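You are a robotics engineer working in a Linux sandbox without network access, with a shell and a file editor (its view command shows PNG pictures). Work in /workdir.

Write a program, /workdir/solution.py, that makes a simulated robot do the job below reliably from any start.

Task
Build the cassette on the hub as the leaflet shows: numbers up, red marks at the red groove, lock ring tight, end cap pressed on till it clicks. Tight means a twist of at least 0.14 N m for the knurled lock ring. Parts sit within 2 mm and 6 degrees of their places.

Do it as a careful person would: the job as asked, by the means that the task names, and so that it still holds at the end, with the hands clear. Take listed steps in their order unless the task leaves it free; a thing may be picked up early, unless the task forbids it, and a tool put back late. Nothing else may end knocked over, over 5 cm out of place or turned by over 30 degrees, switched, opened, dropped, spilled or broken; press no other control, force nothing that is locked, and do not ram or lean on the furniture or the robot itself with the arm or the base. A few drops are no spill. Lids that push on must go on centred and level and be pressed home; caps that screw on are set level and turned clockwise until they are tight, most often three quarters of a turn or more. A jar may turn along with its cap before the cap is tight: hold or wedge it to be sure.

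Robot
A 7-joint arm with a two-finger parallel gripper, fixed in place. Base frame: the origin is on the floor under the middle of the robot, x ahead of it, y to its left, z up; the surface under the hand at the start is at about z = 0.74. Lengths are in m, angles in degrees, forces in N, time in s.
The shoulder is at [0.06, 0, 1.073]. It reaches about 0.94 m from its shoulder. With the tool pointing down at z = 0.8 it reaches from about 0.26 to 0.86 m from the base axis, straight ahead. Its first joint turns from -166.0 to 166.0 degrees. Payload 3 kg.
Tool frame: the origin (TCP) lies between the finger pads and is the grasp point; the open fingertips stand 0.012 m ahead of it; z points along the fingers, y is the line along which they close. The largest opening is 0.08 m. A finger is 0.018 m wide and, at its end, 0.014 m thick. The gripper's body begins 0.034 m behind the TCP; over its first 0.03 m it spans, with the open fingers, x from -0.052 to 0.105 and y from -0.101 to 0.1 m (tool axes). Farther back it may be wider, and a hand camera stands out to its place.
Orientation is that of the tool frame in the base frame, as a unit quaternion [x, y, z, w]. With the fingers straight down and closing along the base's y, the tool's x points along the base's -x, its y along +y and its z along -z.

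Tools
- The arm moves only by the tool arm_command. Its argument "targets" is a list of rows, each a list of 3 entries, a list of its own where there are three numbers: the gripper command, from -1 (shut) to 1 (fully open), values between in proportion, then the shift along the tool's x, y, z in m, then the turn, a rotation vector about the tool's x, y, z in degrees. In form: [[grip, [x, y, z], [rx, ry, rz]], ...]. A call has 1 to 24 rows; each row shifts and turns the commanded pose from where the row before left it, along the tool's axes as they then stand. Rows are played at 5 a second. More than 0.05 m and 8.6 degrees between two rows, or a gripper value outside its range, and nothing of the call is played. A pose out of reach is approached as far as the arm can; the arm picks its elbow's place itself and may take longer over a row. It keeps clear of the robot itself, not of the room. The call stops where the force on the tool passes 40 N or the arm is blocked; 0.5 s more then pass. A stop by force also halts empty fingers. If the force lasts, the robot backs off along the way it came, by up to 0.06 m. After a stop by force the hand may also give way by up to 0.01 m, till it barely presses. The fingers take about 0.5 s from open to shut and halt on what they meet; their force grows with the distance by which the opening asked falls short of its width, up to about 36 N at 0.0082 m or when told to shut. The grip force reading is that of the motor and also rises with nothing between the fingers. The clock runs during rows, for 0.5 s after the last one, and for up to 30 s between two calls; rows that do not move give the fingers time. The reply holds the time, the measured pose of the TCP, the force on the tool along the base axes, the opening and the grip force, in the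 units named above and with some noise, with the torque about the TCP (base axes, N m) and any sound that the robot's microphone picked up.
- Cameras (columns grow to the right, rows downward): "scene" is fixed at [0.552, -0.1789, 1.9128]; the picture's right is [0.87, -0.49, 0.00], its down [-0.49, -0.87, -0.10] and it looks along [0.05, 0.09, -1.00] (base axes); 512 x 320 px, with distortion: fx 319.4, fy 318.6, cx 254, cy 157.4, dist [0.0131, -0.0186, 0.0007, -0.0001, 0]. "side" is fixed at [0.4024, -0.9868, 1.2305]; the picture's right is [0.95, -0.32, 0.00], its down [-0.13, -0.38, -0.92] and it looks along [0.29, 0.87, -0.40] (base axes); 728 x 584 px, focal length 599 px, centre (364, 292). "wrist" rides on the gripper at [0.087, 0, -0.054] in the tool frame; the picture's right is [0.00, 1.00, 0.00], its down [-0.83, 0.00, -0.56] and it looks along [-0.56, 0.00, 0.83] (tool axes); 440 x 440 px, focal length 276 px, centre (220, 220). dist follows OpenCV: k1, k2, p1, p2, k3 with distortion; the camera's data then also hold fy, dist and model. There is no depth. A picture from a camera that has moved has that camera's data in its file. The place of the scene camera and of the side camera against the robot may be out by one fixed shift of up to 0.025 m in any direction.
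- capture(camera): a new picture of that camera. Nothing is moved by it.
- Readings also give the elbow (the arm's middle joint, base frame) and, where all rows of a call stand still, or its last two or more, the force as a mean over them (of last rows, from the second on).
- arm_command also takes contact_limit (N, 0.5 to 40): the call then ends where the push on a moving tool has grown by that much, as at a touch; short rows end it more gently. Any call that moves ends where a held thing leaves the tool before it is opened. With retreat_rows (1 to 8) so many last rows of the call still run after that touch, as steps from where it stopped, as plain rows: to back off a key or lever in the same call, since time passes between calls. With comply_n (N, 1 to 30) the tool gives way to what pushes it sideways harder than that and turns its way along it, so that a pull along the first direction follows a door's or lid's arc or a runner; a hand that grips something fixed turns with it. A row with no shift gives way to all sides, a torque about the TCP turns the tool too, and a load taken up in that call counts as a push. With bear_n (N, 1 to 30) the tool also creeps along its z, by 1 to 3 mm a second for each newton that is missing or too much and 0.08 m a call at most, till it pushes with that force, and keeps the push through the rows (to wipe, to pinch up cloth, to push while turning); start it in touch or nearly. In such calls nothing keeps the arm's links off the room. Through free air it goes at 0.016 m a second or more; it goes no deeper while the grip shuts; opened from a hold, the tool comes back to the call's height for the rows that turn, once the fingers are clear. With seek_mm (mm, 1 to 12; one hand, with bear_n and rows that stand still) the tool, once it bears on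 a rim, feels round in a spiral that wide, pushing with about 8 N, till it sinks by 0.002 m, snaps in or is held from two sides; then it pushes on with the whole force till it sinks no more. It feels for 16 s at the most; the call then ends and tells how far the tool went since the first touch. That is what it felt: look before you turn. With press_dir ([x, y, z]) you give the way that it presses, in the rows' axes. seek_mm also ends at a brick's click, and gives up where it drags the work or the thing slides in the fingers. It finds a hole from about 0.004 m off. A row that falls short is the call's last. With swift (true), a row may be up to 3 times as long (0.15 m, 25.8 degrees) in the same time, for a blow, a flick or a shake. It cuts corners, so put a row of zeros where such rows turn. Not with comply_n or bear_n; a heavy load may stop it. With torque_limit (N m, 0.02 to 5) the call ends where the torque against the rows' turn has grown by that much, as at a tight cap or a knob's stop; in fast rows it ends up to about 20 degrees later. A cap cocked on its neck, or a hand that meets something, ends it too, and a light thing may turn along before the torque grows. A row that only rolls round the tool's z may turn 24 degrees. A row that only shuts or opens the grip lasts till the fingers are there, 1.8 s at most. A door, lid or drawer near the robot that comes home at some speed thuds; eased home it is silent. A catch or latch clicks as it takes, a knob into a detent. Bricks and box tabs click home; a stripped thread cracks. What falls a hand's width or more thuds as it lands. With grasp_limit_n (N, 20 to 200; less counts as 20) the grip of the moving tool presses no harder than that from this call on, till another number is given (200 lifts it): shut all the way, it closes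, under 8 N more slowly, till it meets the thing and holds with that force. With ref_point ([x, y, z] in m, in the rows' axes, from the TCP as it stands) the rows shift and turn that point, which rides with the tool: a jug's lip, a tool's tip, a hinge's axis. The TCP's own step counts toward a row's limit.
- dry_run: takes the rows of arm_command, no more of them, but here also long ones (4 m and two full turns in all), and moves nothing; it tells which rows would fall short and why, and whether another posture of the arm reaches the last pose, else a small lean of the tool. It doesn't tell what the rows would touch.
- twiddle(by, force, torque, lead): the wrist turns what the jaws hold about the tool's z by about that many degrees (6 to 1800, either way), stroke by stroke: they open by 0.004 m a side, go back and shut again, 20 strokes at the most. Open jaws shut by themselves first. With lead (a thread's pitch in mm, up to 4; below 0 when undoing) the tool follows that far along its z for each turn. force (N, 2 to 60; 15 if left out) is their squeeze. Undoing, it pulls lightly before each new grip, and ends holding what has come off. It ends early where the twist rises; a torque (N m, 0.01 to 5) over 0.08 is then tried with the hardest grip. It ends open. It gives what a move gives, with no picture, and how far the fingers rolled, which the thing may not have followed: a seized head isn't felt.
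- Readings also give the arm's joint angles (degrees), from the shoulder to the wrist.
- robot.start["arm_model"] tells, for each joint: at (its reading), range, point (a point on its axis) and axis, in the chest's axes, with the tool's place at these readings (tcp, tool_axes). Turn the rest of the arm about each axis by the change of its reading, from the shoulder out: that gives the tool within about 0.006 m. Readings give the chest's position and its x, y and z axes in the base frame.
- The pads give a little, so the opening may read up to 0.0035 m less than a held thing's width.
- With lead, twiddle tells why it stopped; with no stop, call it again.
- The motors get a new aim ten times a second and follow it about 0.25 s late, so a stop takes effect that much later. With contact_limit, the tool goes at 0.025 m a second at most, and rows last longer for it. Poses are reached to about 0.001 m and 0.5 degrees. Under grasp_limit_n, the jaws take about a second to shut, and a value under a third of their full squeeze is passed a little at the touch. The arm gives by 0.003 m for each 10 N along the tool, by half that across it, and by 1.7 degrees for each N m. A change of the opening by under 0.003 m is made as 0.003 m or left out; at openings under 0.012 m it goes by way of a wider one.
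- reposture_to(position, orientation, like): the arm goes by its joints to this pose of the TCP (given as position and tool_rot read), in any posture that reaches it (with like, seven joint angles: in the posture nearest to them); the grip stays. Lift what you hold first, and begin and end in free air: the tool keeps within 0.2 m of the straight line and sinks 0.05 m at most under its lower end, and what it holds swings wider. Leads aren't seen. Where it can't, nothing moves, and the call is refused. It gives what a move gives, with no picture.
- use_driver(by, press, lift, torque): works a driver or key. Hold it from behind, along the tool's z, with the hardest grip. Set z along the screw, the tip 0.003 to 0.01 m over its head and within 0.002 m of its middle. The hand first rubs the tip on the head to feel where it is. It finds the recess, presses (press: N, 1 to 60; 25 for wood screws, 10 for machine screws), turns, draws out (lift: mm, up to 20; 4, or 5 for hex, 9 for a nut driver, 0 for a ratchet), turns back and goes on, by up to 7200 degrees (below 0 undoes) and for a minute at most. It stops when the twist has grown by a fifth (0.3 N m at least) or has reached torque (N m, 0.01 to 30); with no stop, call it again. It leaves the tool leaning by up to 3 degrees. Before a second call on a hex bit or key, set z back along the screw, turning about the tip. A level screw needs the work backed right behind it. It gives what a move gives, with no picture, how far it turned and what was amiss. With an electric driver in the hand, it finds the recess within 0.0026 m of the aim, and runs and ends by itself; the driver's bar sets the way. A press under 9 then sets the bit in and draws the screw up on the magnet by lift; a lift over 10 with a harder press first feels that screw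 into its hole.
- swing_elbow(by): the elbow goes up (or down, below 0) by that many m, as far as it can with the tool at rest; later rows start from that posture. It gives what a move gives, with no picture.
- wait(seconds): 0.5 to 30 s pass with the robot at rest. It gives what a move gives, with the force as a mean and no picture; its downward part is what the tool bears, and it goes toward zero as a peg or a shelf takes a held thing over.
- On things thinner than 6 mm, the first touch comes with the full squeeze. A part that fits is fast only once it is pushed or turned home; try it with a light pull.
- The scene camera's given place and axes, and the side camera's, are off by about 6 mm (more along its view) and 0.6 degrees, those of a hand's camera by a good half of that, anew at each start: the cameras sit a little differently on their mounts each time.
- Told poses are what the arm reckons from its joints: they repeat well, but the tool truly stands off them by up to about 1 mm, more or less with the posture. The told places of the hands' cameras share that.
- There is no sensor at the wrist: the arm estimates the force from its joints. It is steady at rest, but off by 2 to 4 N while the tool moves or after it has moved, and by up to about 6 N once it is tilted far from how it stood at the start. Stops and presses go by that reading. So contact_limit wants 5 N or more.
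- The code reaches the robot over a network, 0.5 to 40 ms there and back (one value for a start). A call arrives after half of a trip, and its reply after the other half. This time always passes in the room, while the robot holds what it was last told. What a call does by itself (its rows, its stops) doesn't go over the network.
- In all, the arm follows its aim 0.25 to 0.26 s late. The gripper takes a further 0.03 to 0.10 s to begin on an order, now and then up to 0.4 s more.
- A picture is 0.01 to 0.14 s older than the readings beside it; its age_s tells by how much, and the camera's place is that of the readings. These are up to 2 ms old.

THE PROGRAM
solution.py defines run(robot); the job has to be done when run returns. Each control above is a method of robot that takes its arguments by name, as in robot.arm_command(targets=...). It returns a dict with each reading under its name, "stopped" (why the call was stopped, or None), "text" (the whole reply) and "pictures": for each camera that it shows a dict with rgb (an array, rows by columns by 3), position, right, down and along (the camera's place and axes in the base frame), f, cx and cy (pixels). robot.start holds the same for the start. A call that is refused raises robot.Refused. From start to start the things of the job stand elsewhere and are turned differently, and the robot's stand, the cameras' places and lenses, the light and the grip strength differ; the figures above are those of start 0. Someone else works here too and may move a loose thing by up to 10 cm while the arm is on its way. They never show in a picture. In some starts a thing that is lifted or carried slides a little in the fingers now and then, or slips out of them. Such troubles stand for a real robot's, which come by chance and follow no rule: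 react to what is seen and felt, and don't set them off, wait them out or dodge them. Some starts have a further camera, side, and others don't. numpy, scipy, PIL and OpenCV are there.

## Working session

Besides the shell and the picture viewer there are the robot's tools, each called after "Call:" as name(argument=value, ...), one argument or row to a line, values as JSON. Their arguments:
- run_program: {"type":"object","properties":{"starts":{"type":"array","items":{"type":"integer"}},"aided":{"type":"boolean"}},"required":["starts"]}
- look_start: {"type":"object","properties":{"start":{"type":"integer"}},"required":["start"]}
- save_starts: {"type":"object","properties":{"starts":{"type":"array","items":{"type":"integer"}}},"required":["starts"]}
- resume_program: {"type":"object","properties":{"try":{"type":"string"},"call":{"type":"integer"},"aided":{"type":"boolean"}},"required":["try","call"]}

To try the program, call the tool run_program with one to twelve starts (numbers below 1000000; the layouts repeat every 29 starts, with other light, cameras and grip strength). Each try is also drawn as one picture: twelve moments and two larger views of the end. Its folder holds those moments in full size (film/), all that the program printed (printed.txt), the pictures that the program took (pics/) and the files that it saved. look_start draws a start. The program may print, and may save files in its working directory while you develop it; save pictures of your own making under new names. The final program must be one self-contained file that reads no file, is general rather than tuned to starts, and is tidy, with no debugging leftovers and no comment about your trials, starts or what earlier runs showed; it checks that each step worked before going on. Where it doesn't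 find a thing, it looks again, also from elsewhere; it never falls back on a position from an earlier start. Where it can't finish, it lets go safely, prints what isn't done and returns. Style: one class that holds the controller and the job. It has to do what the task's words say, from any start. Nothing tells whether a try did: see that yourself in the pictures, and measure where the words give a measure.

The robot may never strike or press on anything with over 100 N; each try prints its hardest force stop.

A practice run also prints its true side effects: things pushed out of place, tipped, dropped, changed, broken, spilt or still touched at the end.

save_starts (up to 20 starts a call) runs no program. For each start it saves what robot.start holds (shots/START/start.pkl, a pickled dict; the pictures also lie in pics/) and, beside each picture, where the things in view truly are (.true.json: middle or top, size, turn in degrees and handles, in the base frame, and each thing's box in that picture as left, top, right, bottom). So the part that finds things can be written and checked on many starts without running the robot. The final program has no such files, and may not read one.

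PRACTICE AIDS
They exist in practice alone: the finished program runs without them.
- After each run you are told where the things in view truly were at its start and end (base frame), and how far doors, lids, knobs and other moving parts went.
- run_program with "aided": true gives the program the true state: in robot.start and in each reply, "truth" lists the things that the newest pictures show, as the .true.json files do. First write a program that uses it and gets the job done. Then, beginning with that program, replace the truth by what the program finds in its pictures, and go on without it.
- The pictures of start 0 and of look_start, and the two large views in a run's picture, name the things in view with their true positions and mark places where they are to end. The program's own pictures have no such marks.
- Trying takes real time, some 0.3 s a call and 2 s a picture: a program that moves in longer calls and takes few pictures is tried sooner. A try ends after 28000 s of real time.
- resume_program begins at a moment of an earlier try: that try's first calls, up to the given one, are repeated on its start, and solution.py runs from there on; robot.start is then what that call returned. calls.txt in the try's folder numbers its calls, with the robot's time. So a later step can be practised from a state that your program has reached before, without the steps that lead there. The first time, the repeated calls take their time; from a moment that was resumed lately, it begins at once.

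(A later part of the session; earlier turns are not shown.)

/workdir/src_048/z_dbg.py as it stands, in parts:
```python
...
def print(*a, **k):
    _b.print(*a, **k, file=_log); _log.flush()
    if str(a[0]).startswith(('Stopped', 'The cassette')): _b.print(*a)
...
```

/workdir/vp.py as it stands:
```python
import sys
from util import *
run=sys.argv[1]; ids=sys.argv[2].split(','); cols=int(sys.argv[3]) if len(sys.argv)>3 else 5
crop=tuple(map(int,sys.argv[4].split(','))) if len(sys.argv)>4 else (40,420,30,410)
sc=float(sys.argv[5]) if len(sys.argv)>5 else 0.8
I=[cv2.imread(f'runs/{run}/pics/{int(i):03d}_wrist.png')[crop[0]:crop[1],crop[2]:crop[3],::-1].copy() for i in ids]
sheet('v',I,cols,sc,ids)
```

Call:
run_program(
  starts=[160,161,162,163,164,165,166,167,168,169,170,171],
)

```text
start 160: the program ran to its end; ended at 1374 s after 727 calls; force stops 0; side effects: none; picture: runs/054_start160/film.png
truly, at the start (base frame, m): spoke guard middle [0.853, 0.219, 0.765], turned -77.0 degrees; gold shim middle [0.774, 0.118, 0.765], turned -77.0 degrees; thirty-two tooth sprocket middle [0.731, -0.388, 0.765], turned -124.0 degrees; black spacer middle [0.672, -0.048, 0.765], turned -77.0 degrees; twenty-nine tooth sprocket middle [0.899, 0.06, 0.765], turned -27.0 degrees; black spacer middle [0.656, 0.025, 0.765], turned -77.0 degrees; twenty-six tooth sprocket middle [0.749, -0.543, 0.765], turned -69.0 degrees; black spacer middle [0.505, -0.328, 0.765], turned -89.0 degrees; twenty-three tooth sprocket middle [0.761, 0.014, 0.765], turned -102.0 degrees; black spacer middle [0.506, -0.403, 0.765], turned -89.0 degrees; twenty tooth sprocket middle [0.619, -0.571, 0.765], turned -29.0 degrees; black spacer middle [0.508, -0.478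, 0.765], turned -89.0 degrees; eighteen tooth sprocket middle [0.705, 0.216, 0.765], turned -47.0 degrees; black spacer middle [0.509, -0.553, 0.765], turned -89.0 degrees; sixteen tooth sprocket middle [0.594, -0.345, 0.765], turned -144.0 degrees; black spacer middle [0.624, 0.167, 0.765], turned -77.0 degrees
truly, at the end (base frame, m): spoke guard middle [0.7, -0.15, 0.85], turned -120.0 degrees; gold shim middle [0.7, -0.151, 0.853], turned -101.0 degrees; thirty-two tooth sprocket middle [0.7, -0.15, 0.855], turned -90.0 degrees; black spacer middle [0.7, -0.15, 0.874], turned -109.0 degrees; twenty-nine tooth sprocket middle [0.7, -0.15, 0.859], turned -90.0 degrees; black spacer middle [0.7, -0.15, 0.861], turned -127.0 degrees; twenty-six tooth sprocket middle [0.7, -0.15, 0.863], turned -90.0 degrees; black spacer middle [0.7, -0.151, 0.87], turned -89.0 degrees; twenty-three tooth sprocket middle [0.7, -0.15, 0.868], turned -90.0 degrees; black spacer middle [0.701, -0.15, 0.865], turned -19.0 degrees; twenty tooth sprocket middle [0.7, -0.15, 0.872], turned -90.0 degrees; black spacer middle [0.7, -0.15, 0.878], turned -49.0 degrees; eighteen tooth sprocket middle [0.7, -0.15, 0.876], turned -90.0 degrees; black spacer middle [0.7, -0.15, 0.882], turned -37.0 degrees; sixteen tooth sprocket middle [0.699, -0.15, 0.88], turned -90.0 degrees; black spacer middle [0.699, -0.15, 0.857], turned -162.0 degrees
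The spacer slipped out of the fingers.
The cassette is built: lock ring tight, end cap clicked on.

start 161: the program ran to its end; ended at 1025 s after 594 calls; force stops 0; side effects: none; picture: runs/054_start161/film.png
truly, at the start (base frame, m): spoke guard middle [0.635, 0.276, 0.765], turned -107.0 degrees; gold shim middle [0.516, 0.228, 0.765], turned -107.0 degrees; thirty-two tooth sprocket middle [0.687, -0.268, 0.765], turned -121.0 degrees; black spacer middle [0.346, 0.134, 0.765], turned -107.0 degrees; twenty-nine tooth sprocket middle [0.597, 0.116, 0.765], turned -57.0 degrees; black spacer middle [0.368, 0.206, 0.765], turned -107.0 degrees; twenty-six tooth sprocket middle [0.714, -0.422, 0.765], turned -66.0 degrees; black spacer middle [0.457, -0.222, 0.765], turned -86.0 degrees; twenty-three tooth sprocket middle [0.454, 0.144, 0.765], turned -132.0 degrees; black spacer middle [0.463, -0.297, 0.765], turned -86.0 degrees; twenty tooth sprocket middle [0.586, -0.457, 0.765], turned -26.0 degrees; black spacer middle [0.469, -0.371, 0.765], turned -86.0 degrees; eighteen tooth sprocket middle [0.505, 0.347, 0.765], turned -77.0 degrees; black spacer middle [0.475, -0.446, 0.765], turned -86.0 degrees; sixteen tooth sprocket middle [0.548, -0.233, 0.765], turned -141.0 degrees; black spacer middle [0.41, 0.344, 0.765], turned -107.0 degrees
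truly, at the end (base frame, m): spoke guard middle [0.6, -0.05, 0.85], turned -120.0 degrees; gold shim middle [0.599, -0.051, 0.853], turned -138.0 degrees; thirty-two tooth sprocket middle [0.6, -0.05, 0.855], turned -90.0 degrees; black spacer middle [0.599, -0.05, 0.861], turned -172.0 degrees; twenty-nine tooth sprocket middle [0.6, -0.05, 0.859], turned -90.0 degrees; black spacer middle [0.599, -0.05, 0.874], turned -179.0 degrees; twenty-six tooth sprocket middle [0.6, -0.05, 0.863], turned -90.0 degrees; black spacer middle [0.6, -0.051, 0.882], turned -95.0 degrees; twenty-three tooth sprocket middle [0.6, -0.05, 0.868], turned -90.0 degrees; black spacer middle [0.601, -0.05, 0.857], turned -6.0 degrees; twenty tooth sprocket middle [0.6, -0.05, 0.872], turned -90.0 degrees; black spacer middle [0.6, -0.05, 0.865], turned -36.0 degrees; eighteen tooth sprocket middle [0.6, -0.05, 0.876], turned -90.0 degrees; black spacer middle [0.601, -0.051, 0.87], turned -26.0 degrees; sixteen tooth sprocket middle [0.599, -0.05, 0.88], turned -90.0 degrees; black spacer middle [0.599, -0.051, 0.878], turned -157.0 degrees
The cassette is built: lock ring tight, end cap clicked on.

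start 162: the program ran to its end; ended at 1099 s after 611 calls; force stops 0; side effects: none; picture: runs/054_start162/film.png
truly, at the start (base frame, m): spoke guard middle [0.784, 0.309, 0.765], turned -96.0 degrees; gold shim middle [0.675, 0.24, 0.765], turned -96.0 degrees; thirty-two tooth sprocket middle [0.742, -0.264, 0.765], turned -129.0 degrees; black spacer middle [0.525, 0.116, 0.765], turned -96.0 degrees; twenty-nine tooth sprocket middle [0.775, 0.144, 0.765], turned -46.0 degrees; black spacer middle [0.534, 0.191, 0.765], turned -96.0 degrees; twenty-six tooth sprocket middle [0.747, -0.419, 0.765], turned -74.0 degrees; black spacer middle [0.521, -0.185, 0.765], turned -94.0 degrees; twenty-three tooth sprocket middle [0.629, 0.145, 0.765], turned -121.0 degrees; black spacer middle [0.517, -0.26, 0.765], turned -94.0 degrees; twenty tooth sprocket middle [0.616, -0.436, 0.765], turned -34.0 degrees; black spacer middle [0.512, -0.335, 0.765], turned -94.0 degrees; eighteen tooth sprocket middle [0.643, 0.355, 0.765], turned -66.0 degrees; black spacer middle [0.507, -0.41, 0.765], turned -94.0 degrees; sixteen tooth sprocket middle [0.609, -0.209, 0.765], turned -149.0 degrees; black spacer middle [0.55, 0.335, 0.765], turned -96.0 degrees
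truly, at the end (base frame, m): spoke guard middle [0.6, -0.05, 0.85], turned -120.0 degrees; gold shim middle [0.599, -0.051, 0.853], turned -125.0 degrees; thirty-two tooth sprocket middle [0.6, -0.05, 0.855], turned -90.0 degrees; black spacer middle [0.6, -0.05, 0.882], turned -126.0 degrees; twenty-nine tooth sprocket middle [0.6, -0.05, 0.859], turned -90.0 degrees; black spacer middle [0.6, -0.05, 0.874], turned -156.0 degrees; twenty-six tooth sprocket middle [0.6, -0.05, 0.863], turned -90.0 degrees; black spacer middle [0.6, -0.05, 0.87], turned -23.0 degrees; twenty-three tooth sprocket middle [0.6, -0.05, 0.868], turned -90.0 degrees; black spacer middle [0.601, -0.05, 0.861], turned -23.0 degrees; twenty tooth sprocket middle [0.6, -0.05, 0.872], turned -90.0 degrees; black spacer middle [0.6, -0.05, 0.865], turned -23.0 degrees; eighteen tooth sprocket middle [0.6, -0.05, 0.876], turned -90.0 degrees; black spacer middle [0.6, -0.051, 0.878], turned -63.0 degrees; sixteen tooth sprocket middle [0.599, -0.05, 0.88], turned -90.0 degrees; black spacer middle [0.599, -0.05, 0.857], turned -156.0 degrees
The cassette is built: lock ring tight, end cap clicked on.

start 163: the program ran to its end; ended at 1055 s after 605 calls; force stops 0; side effects: none; picture: runs/054_start163/film.png
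truly, at the start (base frame, m): spoke guard middle [0.598, 0.344, 0.765], turned -70.0 degrees; gold shim middle [0.532, 0.234, 0.765], turned -70.0 degrees; thirty-two tooth sprocket middle [0.72, -0.29, 0.765], turned -124.0 degrees; black spacer middle [0.454, 0.056, 0.765], turned -70.0 degrees; twenty-nine tooth sprocket middle [0.665, 0.193, 0.765], turned -20.0 degrees; black spacer middle [0.428, 0.127, 0.765], turned -70.0 degrees; twenty-six tooth sprocket middle [0.738, -0.445, 0.765], turned -69.0 degrees; black spacer middle [0.494, -0.229, 0.765], turned -89.0 degrees; twenty-three tooth sprocket middle [0.534, 0.129, 0.765], turned -95.0 degrees; black spacer middle [0.496, -0.304, 0.765], turned -89.0 degrees; twenty tooth sprocket middle [0.608, -0.471, 0.765], turned -29.0 degrees; black spacer middle [0.497, -0.379, 0.765], turned -89.0 degrees; eighteen tooth sprocket middle [0.452, 0.323, 0.765], turned -40.0 degrees; black spacer middle [0.498, -0.454, 0.765], turned -89.0 degrees; sixteen tooth sprocket middle [0.584, -0.246, 0.765], turned -144.0 degrees; black spacer middle [0.378, 0.263, 0.765], turned -70.0 degrees
truly, at the end (base frame, m): spoke guard middle [0.6, -0.05, 0.85], turned -120.0 degrees; gold shim middle [0.6, -0.05, 0.853], turned -100.0 degrees; thirty-two tooth sprocket middle [0.6, -0.05, 0.855], turned -90.0 degrees; black spacer middle [0.6, -0.05, 0.878], turned -120.0 degrees; twenty-nine tooth sprocket middle [0.6, -0.05, 0.859], turned -90.0 degrees; black spacer middle [0.6, -0.051, 0.874], turned -100.0 degrees; twenty-six tooth sprocket middle [0.6, -0.05, 0.863], turned -90.0 degrees; black spacer middle [0.6, -0.051, 0.857], turned -109.0 degrees; twenty-three tooth sprocket middle [0.6, -0.05, 0.868],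 turned -90.0 degrees; black spacer middle [0.601, -0.05, 0.865], turned -40.0 degrees; twenty tooth sprocket middle [0.6, -0.05, 0.872], turned -90.0 degrees; black spacer middle [0.601, -0.051, 0.861], turned -21.0 degrees; eighteen tooth sprocket middle [0.6, -0.05, 0.876], turned -90.0 degrees; black spacer middle [0.601, -0.05, 0.87], turned -29.0 degrees; sixteen tooth sprocket middle [0.599, -0.05, 0.88], turned -90.0 degrees; black spacer middle [0.599, -0.051, 0.882], turned -141.0 degrees
The cassette is built: lock ring tight, end cap clicked on.

start 164: the program ran to its end; ended at 1069 s after 583 calls; force stops 0; side effects: none; picture: runs/054_start164/film.png
truly, at the start (base frame, m): spoke guard middle [0.688, 0.287, 0.765], turned -95.0 degrees; gold shim middle [0.581, 0.215, 0.765], turned -95.0 degrees; thirty-two tooth sprocket middle [0.629, -0.274, 0.765], turned -134.0 degrees; black spacer middle [0.435, 0.087, 0.765], turned -95.0 degrees; twenty-nine tooth sprocket middle [0.684, 0.122, 0.765], turned -45.0 degrees; black spacer middle [0.441, 0.162, 0.765], turned -95.0 degrees; twenty-six tooth sprocket middle [0.618, -0.429, 0.765], turned -79.0 degrees; black spacer middle [0.417, -0.174, 0.765], turned -99.0 degrees; twenty-three tooth sprocket middle [0.538, 0.119, 0.765], turned -120.0 degrees; black spacer middle [0.405, -0.248, 0.765], turned -99.0 degrees; twenty tooth sprocket middle [0.486, -0.433, 0.765], turned -39.0 degrees; black spacer middle [0.393, -0.322, 0.765], turned -99.0 degrees; eighteen tooth sprocket middle [0.546, 0.329, 0.765], turned -65.0 degrees; black spacer middle [0.381, -0.396, 0.765], turned -99.0 degrees; sixteen tooth sprocket middle [0.502, -0.207, 0.765], turned -154.0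 degrees; black spacer middle [0.454, 0.306, 0.765], turned -95.0 degrees
truly, at the end (base frame, m): spoke guard middle [0.6, -0.1, 0.85], turned -120.0 degrees; gold shim middle [0.599, -0.101, 0.853], turned -120.0 degrees; thirty-two tooth sprocket middle [0.6, -0.1, 0.855], turned -90.0 degrees; black spacer middle [0.6, -0.101, 0.874], turned -104.0 degrees; twenty-nine tooth sprocket middle [0.6, -0.1, 0.859], turned -90.0 degrees; black spacer middle [0.599, -0.1, 0.857], turned 176.0 degrees; twenty-six tooth sprocket middle [0.6, -0.1, 0.863], turned -90.0 degrees; black spacer middle [0.6, -0.1, 0.87], turned -109.0 degrees; twenty-three tooth sprocket middle [0.6, -0.1, 0.868], turned -90.0 degrees; black spacer middle [0.6, -0.101, 0.865], turned -59.0 degrees; twenty tooth sprocket middle [0.6, -0.1, 0.872], turned -90.0 degrees; black spacer middle [0.601, -0.1, 0.861], turned 1.0 degrees; eighteen tooth sprocket middle [0.6, -0.1, 0.876], turned -90.0 degrees; black spacer middle [0.601, -0.101, 0.882], turned -70.0 degrees; sixteen tooth sprocket middle [0.599, -0.1, 0.88], turned -90.0 degrees; black spacer middle [0.6, -0.1, 0.878], turned -145.0 degrees
The 26T sprocket slipped out of the fingers.
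The cassette is built: lock ring tight, end cap clicked on.

start 165: the program ran to its end; ended at 1207 s after 644 calls; force stops 0; side effects: none; picture: runs/054_start165/film.png
truly, at the start (base frame, m): spoke guard middle [0.647, 0.23, 0.765], turned -107.0 degrees; gold shim middle [0.529, 0.181, 0.765], turned -107.0 degrees; thirty-two tooth sprocket middle [0.772, -0.316, 0.765], turned -139.0 degrees; black spacer middle [0.359, 0.085, 0.765], turned -107.0 degrees; twenty-nine tooth sprocket middle [0.61, 0.069, 0.765], turned -57.0 degrees; black spacer middle [0.381, 0.157, 0.765], turned -107.0 degrees; twenty-six tooth sprocket middle [0.75, -0.47, 0.765], turned -84.0 degrees; black spacer middle [0.569, -0.2, 0.765], turned -104.0 degrees; twenty-three tooth sprocket middle [0.467, 0.095, 0.765], turned -132.0 degrees; black spacer middle [0.551, -0.273, 0.765], turned -104.0 degrees; twenty tooth sprocket middle [0.618, -0.464, 0.765], turned -44.0 degrees; black spacer middle [0.534, -0.346, 0.765], turned -104.0 degrees; eighteen tooth sprocket middle [0.517, 0.3, 0.765], turned -77.0 degrees; black spacer middle [0.516, -0.419, 0.765], turned -104.0 degrees; sixteen tooth sprocket middle [0.652, -0.239, 0.765], turned -159.0 degrees; black spacer middle [0.422, 0.296, 0.765], turned -107.0 degrees
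truly, at the end (base frame, m): spoke guard middle [0.6, -0.1, 0.85], turned -120.0 degrees; gold shim middle [0.599, -0.1, 0.853], turned -142.0 degrees; thirty-two tooth sprocket middle [0.6, -0.1, 0.855], turned -90.0 degrees; black spacer middle [0.6, -0.101, 0.874], turned -97.0 degrees; twenty-nine tooth sprocket middle [0.6, -0.1, 0.859], turned -90.0 degrees; black spacer middle [0.599, -0.1, 0.878], turned -176.0 degrees; twenty-six tooth sprocket middle [0.6, -0.1, 0.863], turned -90.0 degrees; black spacer middle [0.601, -0.1, 0.865], turned -25.0 degrees; twenty-three tooth sprocket middle [0.6, -0.1, 0.868], turned -90.0 degrees; black spacer middle [0.6, -0.1, 0.857], turned -34.0 degrees; twenty tooth sprocket middle [0.6, -0.1, 0.872], turned -90.0 degrees; black spacer middle [0.6, -0.101, 0.861], turned -62.0 degrees; eighteen tooth sprocket middle [0.6, -0.1, 0.876], turned -90.0 degrees; black spacer middle [0.6, -0.101, 0.87], turned -54.0 degrees; sixteen tooth sprocket middle [0.599, -0.1, 0.88], turned -90.0 degrees; black spacer middle [0.6, -0.1, 0.882], turned -161.0 degrees
The cassette is built: lock ring tight, end cap clicked on.

start 166: the program ran to its end; ended at 1001 s after 577 calls; force stops 0; side effects: none; picture: runs/054_start166/film.png
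truly, at the start (base frame, m): spoke guard middle [0.703, 0.364, 0.765], turned -73.0 degrees; gold shim middle [0.632, 0.258, 0.765], turned -73.0 degrees; thirty-two tooth sprocket middle [0.819, -0.233, 0.765], turned -130.0 degrees; black spacer middle [0.544, 0.084, 0.765], turned -73.0 degrees; twenty-nine tooth sprocket middle [0.762, 0.21, 0.765], turned -23.0 degrees; black spacer middle [0.522, 0.156, 0.765], turned -73.0 degrees; twenty-six tooth sprocket middle [0.82, -0.389, 0.765], turned -75.0 degrees; black spacer middle [0.6, -0.15, 0.765], turned -95.0 degrees; twenty-three tooth sprocket middle [0.628, 0.153, 0.765], turned -98.0 degrees; black spacer middle [0.593, -0.225, 0.765], turned -95.0 degrees; twenty tooth sprocket middle [0.689, -0.403, 0.765], turned -35.0 degrees; black spacer middle [0.587, -0.3, 0.765], turned -95.0 degrees; eighteen tooth sprocket middle [0.556, 0.35, 0.765], turned -43.0 degrees; black spacer middle [0.581, -0.374, 0.765], turned -95.0 degrees; sixteen tooth sprocket middle [0.687, -0.176, 0.765], turned -150.0 degrees; black spacer middle [0.479, 0.294, 0.765], turned -73.0 degrees
truly, at the end (base frame, m): spoke guard middle [0.65, -0.051, 0.85], turned -120.0 degrees; gold shim middle [0.65, -0.051, 0.853], turned -100.0 degrees; thirty-two tooth sprocket middle [0.65, -0.05, 0.855], turned -90.0 degrees; black spacer middle [0.65, -0.051, 0.882], turned -123.0 degrees; twenty-nine tooth sprocket middle [0.65, -0.05, 0.859], turned -90.0 degrees; black spacer middle [0.65, -0.05, 0.87], turned -153.0 degrees; twenty-six tooth sprocket middle [0.65, -0.05, 0.863], turned -90.0 degrees; black spacer middle [0.651, -0.05, 0.878], turned 9.0 degrees; twenty-three tooth sprocket middle [0.65, -0.05, 0.868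], turned -90.0 degrees; black spacer middle [0.65, -0.05, 0.857], turned -25.0 degrees; twenty tooth sprocket middle [0.65, -0.05, 0.872], turned -90.0 degrees; black spacer middle [0.65, -0.051, 0.861], turned -55.0 degrees; eighteen tooth sprocket middle [0.65, -0.05, 0.876], turned -90.0 degrees; black spacer middle [0.65, -0.051, 0.865], turned -65.0 degrees; sixteen tooth sprocket middle [0.649, -0.05, 0.88], turned -90.0 degrees; black spacer middle [0.65, -0.05, 0.874], turned -154.0 degrees
The cassette is built: lock ring tight, end cap clicked on.

start 167: the program ran to its end; ended at 1009 s after 576 calls; force stops 0; side effects: none; picture: runs/054_start167/film.png
truly, at the start (base frame, m): spoke guard middle [0.751, 0.237, 0.765], turned -93.0 degrees; gold shim middle [0.647, 0.161, 0.765], turned -93.0 degrees; thirty-two tooth sprocket middle [0.754, -0.384, 0.765], turned -137.0 degrees; black spacer middle [0.506, 0.027, 0.765], turned -93.0 degrees; twenty-nine tooth sprocket middle [0.754, 0.072, 0.765], turned -43.0 degrees; black spacer middle [0.51, 0.102, 0.765], turned -93.0 degrees; twenty-six tooth sprocket middle [0.737, -0.539, 0.765], turned -82.0 degrees; black spacer middle [0.547, -0.275, 0.765], turned -102.0 degrees; twenty-three tooth sprocket middle [0.608, 0.063, 0.765], turned -118.0 degrees; black spacer middle [0.531, -0.349, 0.765], turned -102.0 degrees; twenty tooth sprocket middle [0.604, -0.537, 0.765], turned -42.0 degrees; black spacer middle [0.516, -0.422, 0.765], turned -102.0 degrees; eighteen tooth sprocket middle [0.608, 0.274, 0.765], turned -63.0 degrees; black spacer middle [0.501, -0.496, 0.765], turned -102.0 degrees; sixteen tooth sprocket middle [0.63, -0.312, 0.765], turned -157.0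 degrees; black spacer middle [0.516, 0.247, 0.765], turned -93.0 degrees
truly, at the end (base frame, m): spoke guard middle [0.6, -0.15, 0.85], turned -120.0 degrees; gold shim middle [0.599, -0.15, 0.853], turned -121.0 degrees; thirty-two tooth sprocket middle [0.6, -0.15, 0.855], turned -90.0 degrees; black spacer middle [0.6, -0.151, 0.882], turned -113.0 degrees; twenty-nine tooth sprocket middle [0.6, -0.15, 0.859], turned -89.0 degrees; black spacer middle [0.599, -0.15, 0.878], turned -152.0 degrees; twenty-six tooth sprocket middle [0.6, -0.15, 0.863], turned -90.0 degrees; black spacer middle [0.6, -0.15, 0.865], turned -59.0 degrees; twenty-three tooth sprocket middle [0.6, -0.15, 0.868], turned -90.0 degrees; black spacer middle [0.6, -0.15, 0.857], turned -59.0 degrees; twenty tooth sprocket middle [0.6, -0.15, 0.872], turned -90.0 degrees; black spacer middle [0.6, -0.15, 0.861], turned -59.0 degrees; eighteen tooth sprocket middle [0.6, -0.15, 0.876], turned -90.0 degrees; black spacer middle [0.6, -0.15, 0.87], turned -51.0 degrees; sixteen tooth sprocket middle [0.599, -0.15, 0.88], turned -90.0 degrees; black spacer middle [0.599, -0.15, 0.874], turned -152.0 degrees
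The cassette is built: lock ring tight, end cap clicked on.

start 168: the program ran to its end; ended at 1106 s after 623 calls; force stops 0; side effects: none; picture: runs/054_start168/film.png
truly, at the start (base frame, m): spoke guard middle [0.799, 0.391, 0.765], turned -82.0 degrees; gold shim middle [0.711, 0.297, 0.765], turned -82.0 degrees; thirty-two tooth sprocket middle [0.618, -0.188, 0.765], turned -101.0 degrees; black spacer middle [0.598, 0.139, 0.765], turned -82.0 degrees; twenty-nine tooth sprocket middle [0.832, 0.229, 0.765], turned -32.0 degrees; black spacer middle [0.587, 0.213, 0.765], turned -82.0 degrees; twenty-six tooth sprocket middle [0.694, -0.323, 0.765], turned -46.0 degrees; black spacer middle [0.386, -0.22, 0.765], turned -66.0 degrees; twenty-three tooth sprocket middle [0.691, 0.194, 0.765], turned -107.0 degrees; black spacer middle [0.417, -0.288, 0.765], turned -66.0 degrees; twenty tooth sprocket middle [0.586, -0.399, 0.765], turned -6.0 degrees; black spacer middle [0.447, -0.357, 0.765], turned -66.0 degrees; eighteen tooth sprocket middle [0.651, 0.4, 0.765], turned -52.0 degrees; black spacer middle [0.477, -0.425, 0.765], turned -66.0 degrees; sixteen tooth sprocket middle [0.475, -0.2, 0.765], turned -121.0 degrees; black spacer middle [0.566, 0.357, 0.765], turned -82.0 degrees
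truly, at the end (base frame, m): spoke guard middle [0.65, 0.0, 0.85], turned -120.0 degrees; gold shim middle [0.65, -0.001, 0.853], turned -97.0 degrees; thirty-two tooth sprocket middle [0.65, 0.0, 0.855], turned -90.0 degrees; black spacer middle [0.65, 0.0, 0.857], turned -150.0 degrees; twenty-nine tooth sprocket middle [0.65, 0.0, 0.859], turned -90.0 degrees; black spacer middle [0.65, -0.001, 0.874], turned -141.0 degrees; twenty-six tooth sprocket middle [0.65, 0.0, 0.863], turned -90.0 degrees; black spacer middle [0.651, 0.0, 0.87], turned 22.0 degrees; twenty-three tooth sprocket middle [0.65, 0.0, 0.868], turned -90.0 degrees; black spacer middle [0.651, 0.0, 0.878], turned -6.0 degrees; twenty tooth sprocket middle [0.65, 0.0, 0.872], turned -90.0 degrees; black spacer middle [0.651, 0.0, 0.882], turned -10.0 degrees; eighteen tooth sprocket middle [0.65, 0.0, 0.876], turned -90.0 degrees; black spacer middle [0.65, 0.0, 0.865], turned -26.0 degrees; sixteen tooth sprocket middle [0.649, 0.0, 0.88], turned -90.0 degrees; black spacer middle [0.649, -0.001, 0.861], turned -136.0 degrees
The cassette is built: lock ring tight, end cap clicked on.

start 169: the program ran to its end; ended at 1221 s after 660 calls; force stops 0; side effects: none; picture: runs/054_start169/film.png
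truly, at the start (base frame, m): spoke guard middle [0.729, 0.337, 0.765], turned -73.0 degrees; gold shim middle [0.657, 0.23, 0.765], turned -73.0 degrees; thirty-two tooth sprocket middle [0.709, -0.303, 0.765], turned -139.0 degrees; black spacer middle [0.569, 0.056, 0.765], turned -73.0 degrees; twenty-nine tooth sprocket middle [0.787, 0.182, 0.765], turned -23.0 degrees; black spacer middle [0.547, 0.128, 0.765], turned -73.0 degrees; twenty-six tooth sprocket middle [0.685, -0.456, 0.765], turned -84.0 degrees; black spacer middle [0.506, -0.185, 0.765], turned -104.0 degrees; twenty-three tooth sprocket middle [0.653, 0.125, 0.765], turned -98.0 degrees; black spacer middle [0.488, -0.258, 0.765], turned -104.0 degrees; twenty tooth sprocket middle [0.553, -0.449, 0.765], turned -44.0 degrees; black spacer middle [0.469, -0.33, 0.765], turned -104.0 degrees; eighteen tooth sprocket middle [0.581, 0.323, 0.765], turned -43.0 degrees; black spacer middle [0.451, -0.403, 0.765], turned -104.0 degrees; sixteen tooth sprocket middle [0.588, -0.225, 0.765], turned -159.0 degrees; black spacer middle [0.504, 0.267, 0.765], turned -73.0 degrees
truly, at the end (base frame, m): spoke guard middle [0.6, -0.05, 0.85], turned -120.0 degrees; gold shim middle [0.6, -0.051, 0.853], turned -98.0 degrees; thirty-two tooth sprocket middle [0.6, -0.05, 0.855], turned -90.0 degrees; black spacer middle [0.6, -0.051, 0.87], turned -103.0 degrees; twenty-nine tooth sprocket middle [0.6, -0.05, 0.859], turned -90.0 degrees; black spacer middle [0.6, -0.051, 0.882], turned -114.0 degrees; twenty-six tooth sprocket middle [0.6, -0.05, 0.863], turned -90.0 degrees; black spacer middle [0.601, -0.051, 0.878], turned -65.0 degrees; twenty-three tooth sprocket middle [0.6, -0.05, 0.868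], turned -90.0 degrees; black spacer middle [0.601, -0.051, 0.874], turned -34.0 degrees; twenty tooth sprocket middle [0.6, -0.05, 0.872], turned -90.0 degrees; black spacer middle [0.601, -0.05, 0.857], turned -35.0 degrees; eighteen tooth sprocket middle [0.6, -0.05, 0.876], turned -90.0 degrees; black spacer middle [0.6, -0.05, 0.861], turned -54.0 degrees; sixteen tooth sprocket middle [0.599, -0.05, 0.88], turned -90.0 degrees; black spacer middle [0.599, -0.051, 0.865], turned -153.0 degrees
The 26T sprocket slipped out of the fingers.
The cassette is built: lock ring tight, end cap clicked on.

start 170: the program ran to its end; ended at 996 s after 567 calls; force stops 0; side effects: none; picture: runs/054_start170/film.png
truly, at the start (base frame, m): spoke guard middle [0.8, 0.24, 0.765], turned -91.0 degrees; gold shim middle [0.699, 0.161, 0.765], turned -91.0 degrees; thirty-two tooth sprocket middle [0.713, -0.256, 0.765], turned -109.0 degrees; black spacer middle [0.563, 0.022, 0.765], turned -91.0 degrees; twenty-nine tooth sprocket middle [0.808, 0.075, 0.765], turned -41.0 degrees; black spacer middle [0.564, 0.097, 0.765], turned -91.0 degrees; twenty-six tooth sprocket middle [0.769, -0.402, 0.765], turned -54.0 degrees; black spacer middle [0.479, -0.255, 0.765], turned -74.0 degrees; twenty-three tooth sprocket middle [0.663, 0.062, 0.765], turned -116.0 degrees; black spacer middle [0.499, -0.327, 0.765], turned -74.0 degrees; twenty tooth sprocket middle [0.651, -0.461, 0.765], turned -14.0 degrees; black spacer middle [0.52, -0.4, 0.765], turned -74.0 degrees; eighteen tooth sprocket middle [0.656, 0.272, 0.765], turned -61.0 degrees; black spacer middle [0.54, -0.472, 0.765], turned -74.0 degrees; sixteen tooth sprocket middle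 [0.57, -0.249, 0.765], turned -129.0 degrees; black spacer middle [0.565, 0.242, 0.765], turned -91.0 degrees
truly, at the end (base frame, m): spoke guard middle [0.6, -0.1, 0.85], turned -119.0 degrees; gold shim middle [0.599, -0.101, 0.853], turned -120.0 degrees; thirty-two tooth sprocket middle [0.6, -0.1, 0.855], turned -90.0 degrees; black spacer middle [0.6, -0.1, 0.882], turned -120.0 degrees; twenty-nine tooth sprocket middle [0.6, -0.1, 0.859], turned -90.0 degrees; black spacer middle [0.6, -0.1, 0.87], turned -150.0 degrees; twenty-six tooth sprocket middle [0.6, -0.1, 0.863], turned -90.0 degrees; black spacer middle [0.601, -0.1, 0.857], turned -24.0 degrees; twenty-three tooth sprocket middle [0.6, -0.1, 0.868], turned -90.0 degrees; black spacer middle [0.601, -0.1, 0.861], turned -24.0 degrees; twenty tooth sprocket middle [0.6, -0.1, 0.872], turned -90.0 degrees; black spacer middle [0.601, -0.1, 0.865], turned -24.0 degrees; eighteen tooth sprocket middle [0.6, -0.1, 0.876], turned -90.0 degrees; black spacer middle [0.601, -0.1, 0.874], turned -34.0 degrees; sixteen tooth sprocket middle [0.599, -0.1, 0.88], turned -90.0 degrees; black spacer middle [0.599, -0.1, 0.878], turned -140.0 degrees
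The cassette is built: lock ring tight, end cap clicked on.

start 171: the program ran to its end; ended at 1362 s after 731 calls; force stops 0; side effects: none; picture: runs/054_start171/film.png
truly, at the start (base frame, m): spoke guard middle [0.709, 0.202, 0.765], turned -100.0 degrees; gold shim middle [0.596, 0.14, 0.765], turned -100.0 degrees; thirty-two tooth sprocket middle [0.712, -0.354, 0.765], turned -117.0 degrees; black spacer middle [0.438, 0.026, 0.765], turned -100.0 degrees; twenty-nine tooth sprocket middle [0.689, 0.038, 0.765], turned -50.0 degrees; black spacer middle [0.452, 0.1, 0.765], turned -100.0 degrees; twenty-six tooth sprocket middle [0.75, -0.505, 0.765], turned -62.0 degrees; black spacer middle [0.481, -0.322, 0.765], turned -82.0 degrees; twenty-three tooth sprocket middle [0.544, 0.049, 0.765], turned -125.0 degrees; black spacer middle [0.491, -0.397, 0.765], turned -82.0 degrees; twenty tooth sprocket middle [0.624, -0.548, 0.765], turned -22.0 degrees; black spacer middle [0.502, -0.471, 0.765], turned -82.0 degrees; eighteen tooth sprocket middle [0.571, 0.257, 0.765], turned -70.0 degrees; black spacer middle [0.513, -0.545, 0.765], turned -82.0 degrees; sixteen tooth sprocket middle [0.572, -0.328, 0.765], turned -137.0 degrees; black spacer middle [0.477, 0.243, 0.765], turned -100.0 degrees
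truly, at the end (base frame, m): spoke guard middle [0.6, -0.15, 0.85], turned -119.0 degrees; gold shim middle [0.599, -0.151, 0.853], turned -139.0 degrees; thirty-two tooth sprocket middle [0.6, -0.15, 0.855], turned -90.0 degrees; black spacer middle [0.6, -0.151, 0.878], turned -90.0 degrees; twenty-nine tooth sprocket middle [0.6, -0.15, 0.859], turned -90.0 degrees; black spacer middle [0.6, -0.151, 0.882], turned -110.0 degrees; twenty-six tooth sprocket middle [0.6, -0.15, 0.863], turned -90.0 degrees; black spacer middle [0.601, -0.15, 0.861], turned -29.0 degrees; twenty-three tooth sprocket middle [0.6, -0.15, 0.868], turned -90.0 degrees; black spacer middle [0.6, -0.15, 0.857], turned -27.0 degrees; twenty tooth sprocket middle [0.6, -0.15, 0.872], turned -90.0 degrees; black spacer middle [0.601, -0.15, 0.865], turned -28.0 degrees; eighteen tooth sprocket middle [0.6, -0.15, 0.876], turned -90.0 degrees; black spacer middle [0.6, -0.151, 0.87], turned -74.0 degrees; sixteen tooth sprocket middle [0.599, -0.15, 0.88], turned -90.0 degrees; black spacer middle [0.6, -0.15, 0.874], turned 162.0 degrees
The lock ring slipped out of the fingers.
Stopped: the lock ring is not tight. Not done: lock ring, end cap
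```

```bash
cd /workdir && python3 - <<'E'
import glob
run='054_start171'
ids=sorted(int(f.split('/')[-1].split('_')[0]) for f in glob.glob(f'runs/{run}/pics/*_wrist.png'))[1:]
L=[l.split() for l in open(f'runs/{run}/calls.txt')]
it=iter(ids); out=[]
for l in L:
    out.append(f"{l[0]}:{l[1]}:{l[3][:3]}"+(f"[{next(it)}]" if l[3]=='capture' else ''))
print(' '.join(out[500:]))
E
```

```text
501:735.6:arm 502:735.6:cap[549] 503:742.1:rep 504:743.8:arm 505:746.8:arm 506:746.8:cap[553] 507:748.3:arm 508:750.0:rep 509:750.9:arm 510:755.6:arm 511:755.6:cap[558] 512:772.3:arm 513:774.3:arm 514:775.9:rep 515:777.7:rep 516:786.2:arm 517:789.0:arm 518:790.1:arm 519:793.0:arm 520:794.0:arm 521:795.3:arm 522:797.5:arm 523:799.0:rep 524:800.5:rep 525:801.2:arm 526:801.3:cap[574] 527:808.0:rep 528:808.9:arm 529:811.1:arm 530:811.1:cap[578] 531:812.6:arm 532:814.2:rep 533:815.1:arm 534:819.8:arm 535:819.8:cap[584] 536:835.0:arm 537:837.1:rep 538:837.8:arm 539:837.9:cap[588] 540:844.5:rep 541:845.4:arm 542:847.6:arm 543:847.6:cap[592] 544:849.0:arm 545:850.7:rep 546:851.6:arm 547:856.3:arm 548:856.3:cap[597] 549:869.4:arm 550:871.6:rep 551:872.3:arm 552:872.3:cap[602] 553:878.5:rep 554:879.4:arm 555:881.6:arm 556:881.6:cap[606] 557:883.1:arm 558:884.7:rep 559:885.6:arm 560:890.3:arm 561:890.3:cap[611] 562:906.1:arm 563:908.3:rep 564:909.0:arm 565:909.0:cap[615] 566:915.5:rep 567:916.4:arm 568:918.6:arm 569:918.6:cap[620] 570:920.1:arm 571:921.7:rep 572:922.6:arm 573:927.3:arm 574:927.3:cap[625] 575:941.2:arm 576:943.3:rep 577:944.0:arm 578:944.1:cap[629] 579:949.6:rep 580:950.5:arm 581:952.7:arm 582:952.7:cap[633] 583:954.2:arm 584:955.8:rep 585:956.7:arm 586:961.4:arm 587:961.4:cap[638] 588:973.8:arm 589:975.9:rep 590:976.7:arm 591:976.7:cap[643] 592:983.2:rep 593:984.1:arm 594:986.3:arm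 595:986.3:cap[647] 596:987.8:arm 597:989.4:rep 598:990.3:arm 599:995.0:arm 600:995.0:cap[652] 601:1009.7:arm 602:1011.8:rep 603:1012.5:arm 604:1012.5:cap[656] 605:1018.9:rep 606:1019.9:arm 607:1022.1:arm 608:1022.1:cap[660] 609:1023.5:arm 610:1025.2:rep 611:1026.1:arm 612:1030.7:arm 613:1030.8:cap[666] 614:1046.6:arm 615:1048.7:rep 616:1049.4:arm 617:1049.4:cap[670] 618:1057.0:rep 619:1058.6:arm 620:1060.8:arm 621:1060.8:cap[674] 622:1062.3:arm 623:1063.9:rep 624:1064.8:arm 625:1069.5:arm 626:1069.5:cap[679] 627:1084.0:arm 628:1086.1:rep 629:1086.8:arm 630:1086.9:cap[684] 631:1092.7:rep 632:1093.6:arm 633:1095.8:arm 634:1095.8:cap[688] 635:1097.3:arm 636:1098.9:rep 637:1099.8:arm 638:1104.5:arm 639:1104.5:cap[693] 640:1120.0:arm 641:1122.2:rep 642:1122.9:arm 643:1122.9:cap[697] 644:1128.8:rep 645:1129.8:arm 646:1132.0:arm 647:1132.0:cap[701] 648:1133.4:arm 649:1135.1:rep 650:1136.0:arm 651:1140.6:arm 652:1140.7:cap[706] 653:1155.1:arm 654:1157.2:rep 655:1157.9:arm 656:1157.9:cap[711] 657:1163.7:rep 658:1164.6:arm 659:1166.8:arm 660:1166.8:cap[715] 661:1168.3:arm 662:1169.9:rep 663:1170.9:arm 664:1175.5:arm 665:1175.5:cap[720] 666:1189.8:arm 667:1191.9:rep 668:1192.7:arm 669:1192.7:cap[724] 670:1199.2:rep 671:1200.1:arm 672:1202.3:arm 673:1202.3:cap[728] 674:1203.8:arm 675:1205.4:rep 676:1206.3:arm 677:1211.0:arm 678:1211.0:cap[733] 679:1227.1:arm 680:1229.2:rep 681:1230.0:arm 682:1230.0:cap[738] 683:1236.3:rep 684:1237.2:arm 685:1239.4:arm 686:1239.4:cap[742] 687:1240.9:arm 688:1242.5:rep 689:1243.4:arm 690:1248.1:arm 691:1248.1:cap[747] 692:1260.1:arm 693:1262.2:rep 694:1263.0:arm 695:1263.0:cap[751] 696:1268.6:rep 697:1269.5:arm 698:1271.7:arm 699:1271.7:cap[755] 700:1273.2:arm 701:1274.8:rep 702:1275.8:arm 703:1280.4:arm 704:1280.4:cap[760] 705:1294.0:arm 706:1296.1:rep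 707:1296.8:arm 708:1296.9:cap[765] 709:1304.1:rep 710:1305.0:arm 711:1307.2:arm 712:1307.2:cap[769] 713:1308.7:arm 714:1310.3:rep 715:1311.2:arm 716:1315.9:arm 717:1315.9:cap[774] 718:1329.4:arm 719:1331.5:rep 720:1332.2:arm 721:1332.3:cap[778] 722:1337.5:rep 723:1338.5:arm 724:1340.6:arm 725:1340.7:cap[782] 726:1342.1:arm 727:1343.7:rep 728:1344.7:arm 729:1349.3:arm 730:1349.3:cap[787] 731:1361.6:arm
```

View /workdir/runs/054_start171/film.png

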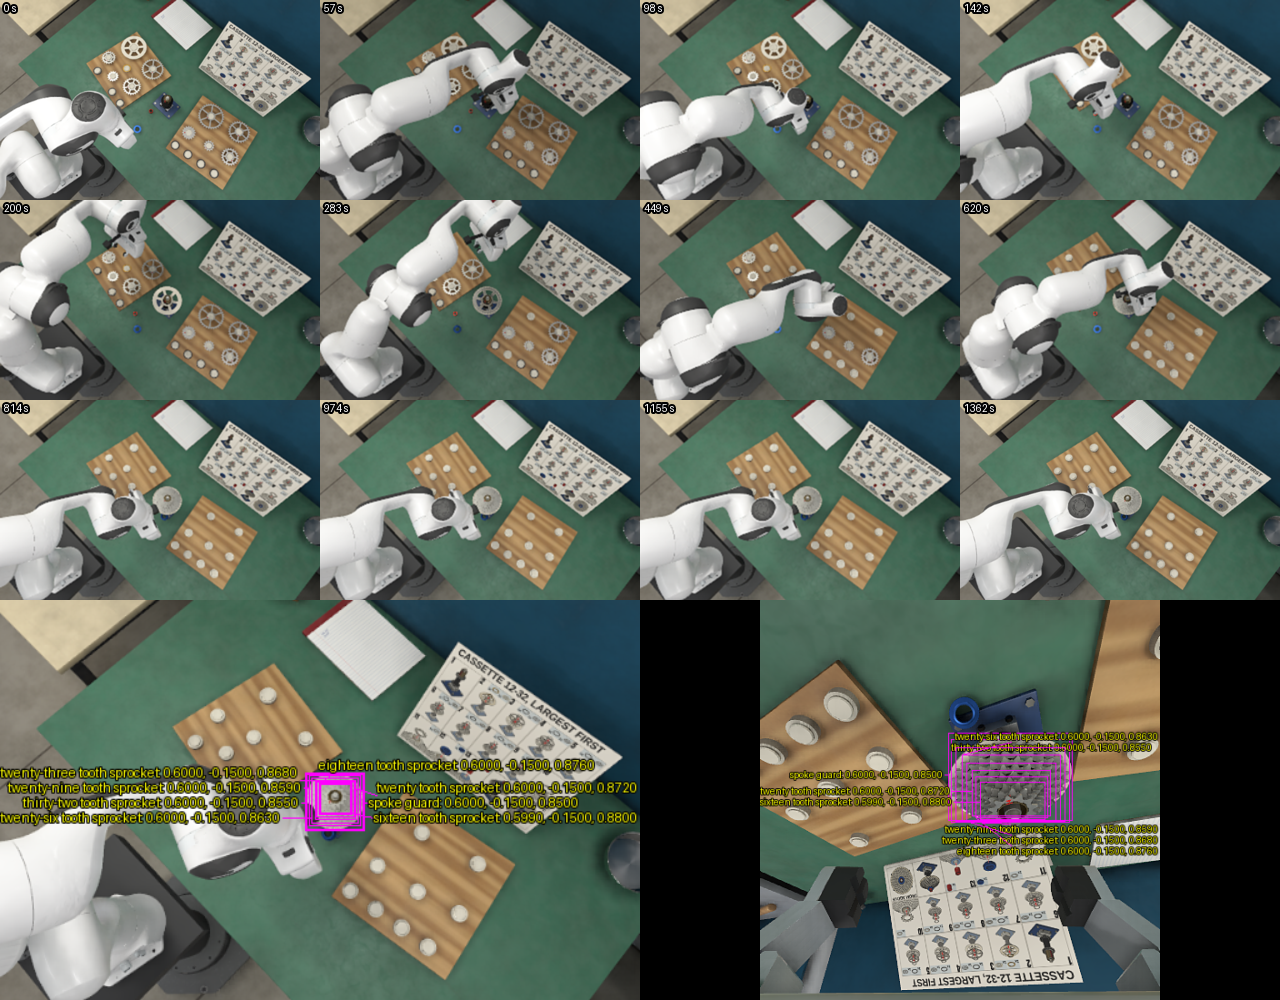

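```bash
cd /workdir && python3 - <<'E'
import glob
run='054_start171'
ids=sorted(int(f.split('/')[-1].split('_')[0]) for f in glob.glob(f'runs/{run}/pics/*_wrist.png'))[1:]
L=[l.split() for l in open(f'runs/{run}/calls.txt')]
it=iter(ids); out=[]
for l in L:
    out.append(f"{l[0]}:{l[1]}:{l[3][:3]}"+(f"[{next(it)}]" if l[3]=='capture' else ''))
print(' '.join(out[465:503]))
print([i for i in ids if 505<i<600])
E
python3 vp.py 054_start171 549,553,558,574,578,584 3 0,440,0,440 1.1
```

```text
466:674.7:arm 467:675.8:arm 468:675.9:cap[513] 469:677.2:arm 470:678.4:arm 471:680.2:rep 472:680.9:arm 473:680.9:cap[518] 474:686.4:rep 475:687.3:arm 476:692.0:arm 477:692.0:cap[523] 478:694.0:arm 479:695.2:rep 480:696.1:arm 481:700.8:arm 482:700.8:cap[528] 483:709.4:arm 484:711.4:arm 485:715.2:rep 486:717.2:arm 487:717.2:cap[533] 488:718.2:arm 489:718.2:cap[535] 490:721.2:arm 491:722.5:arm 492:723.9:arm 493:724.8:arm 494:724.8:cap[540] 495:727.4:arm 496:728.7:arm 497:729.8:arm 498:731.1:arm 499:732.1:arm 500:734.9:rep 501:735.6:arm 502:735.6:cap[549] 503:742.1:rep
[506, 508, 510, 513, 518, 523, 528, 533, 535, 540, 549, 553, 558, 574, 578, 584, 588, 592, 597]
```

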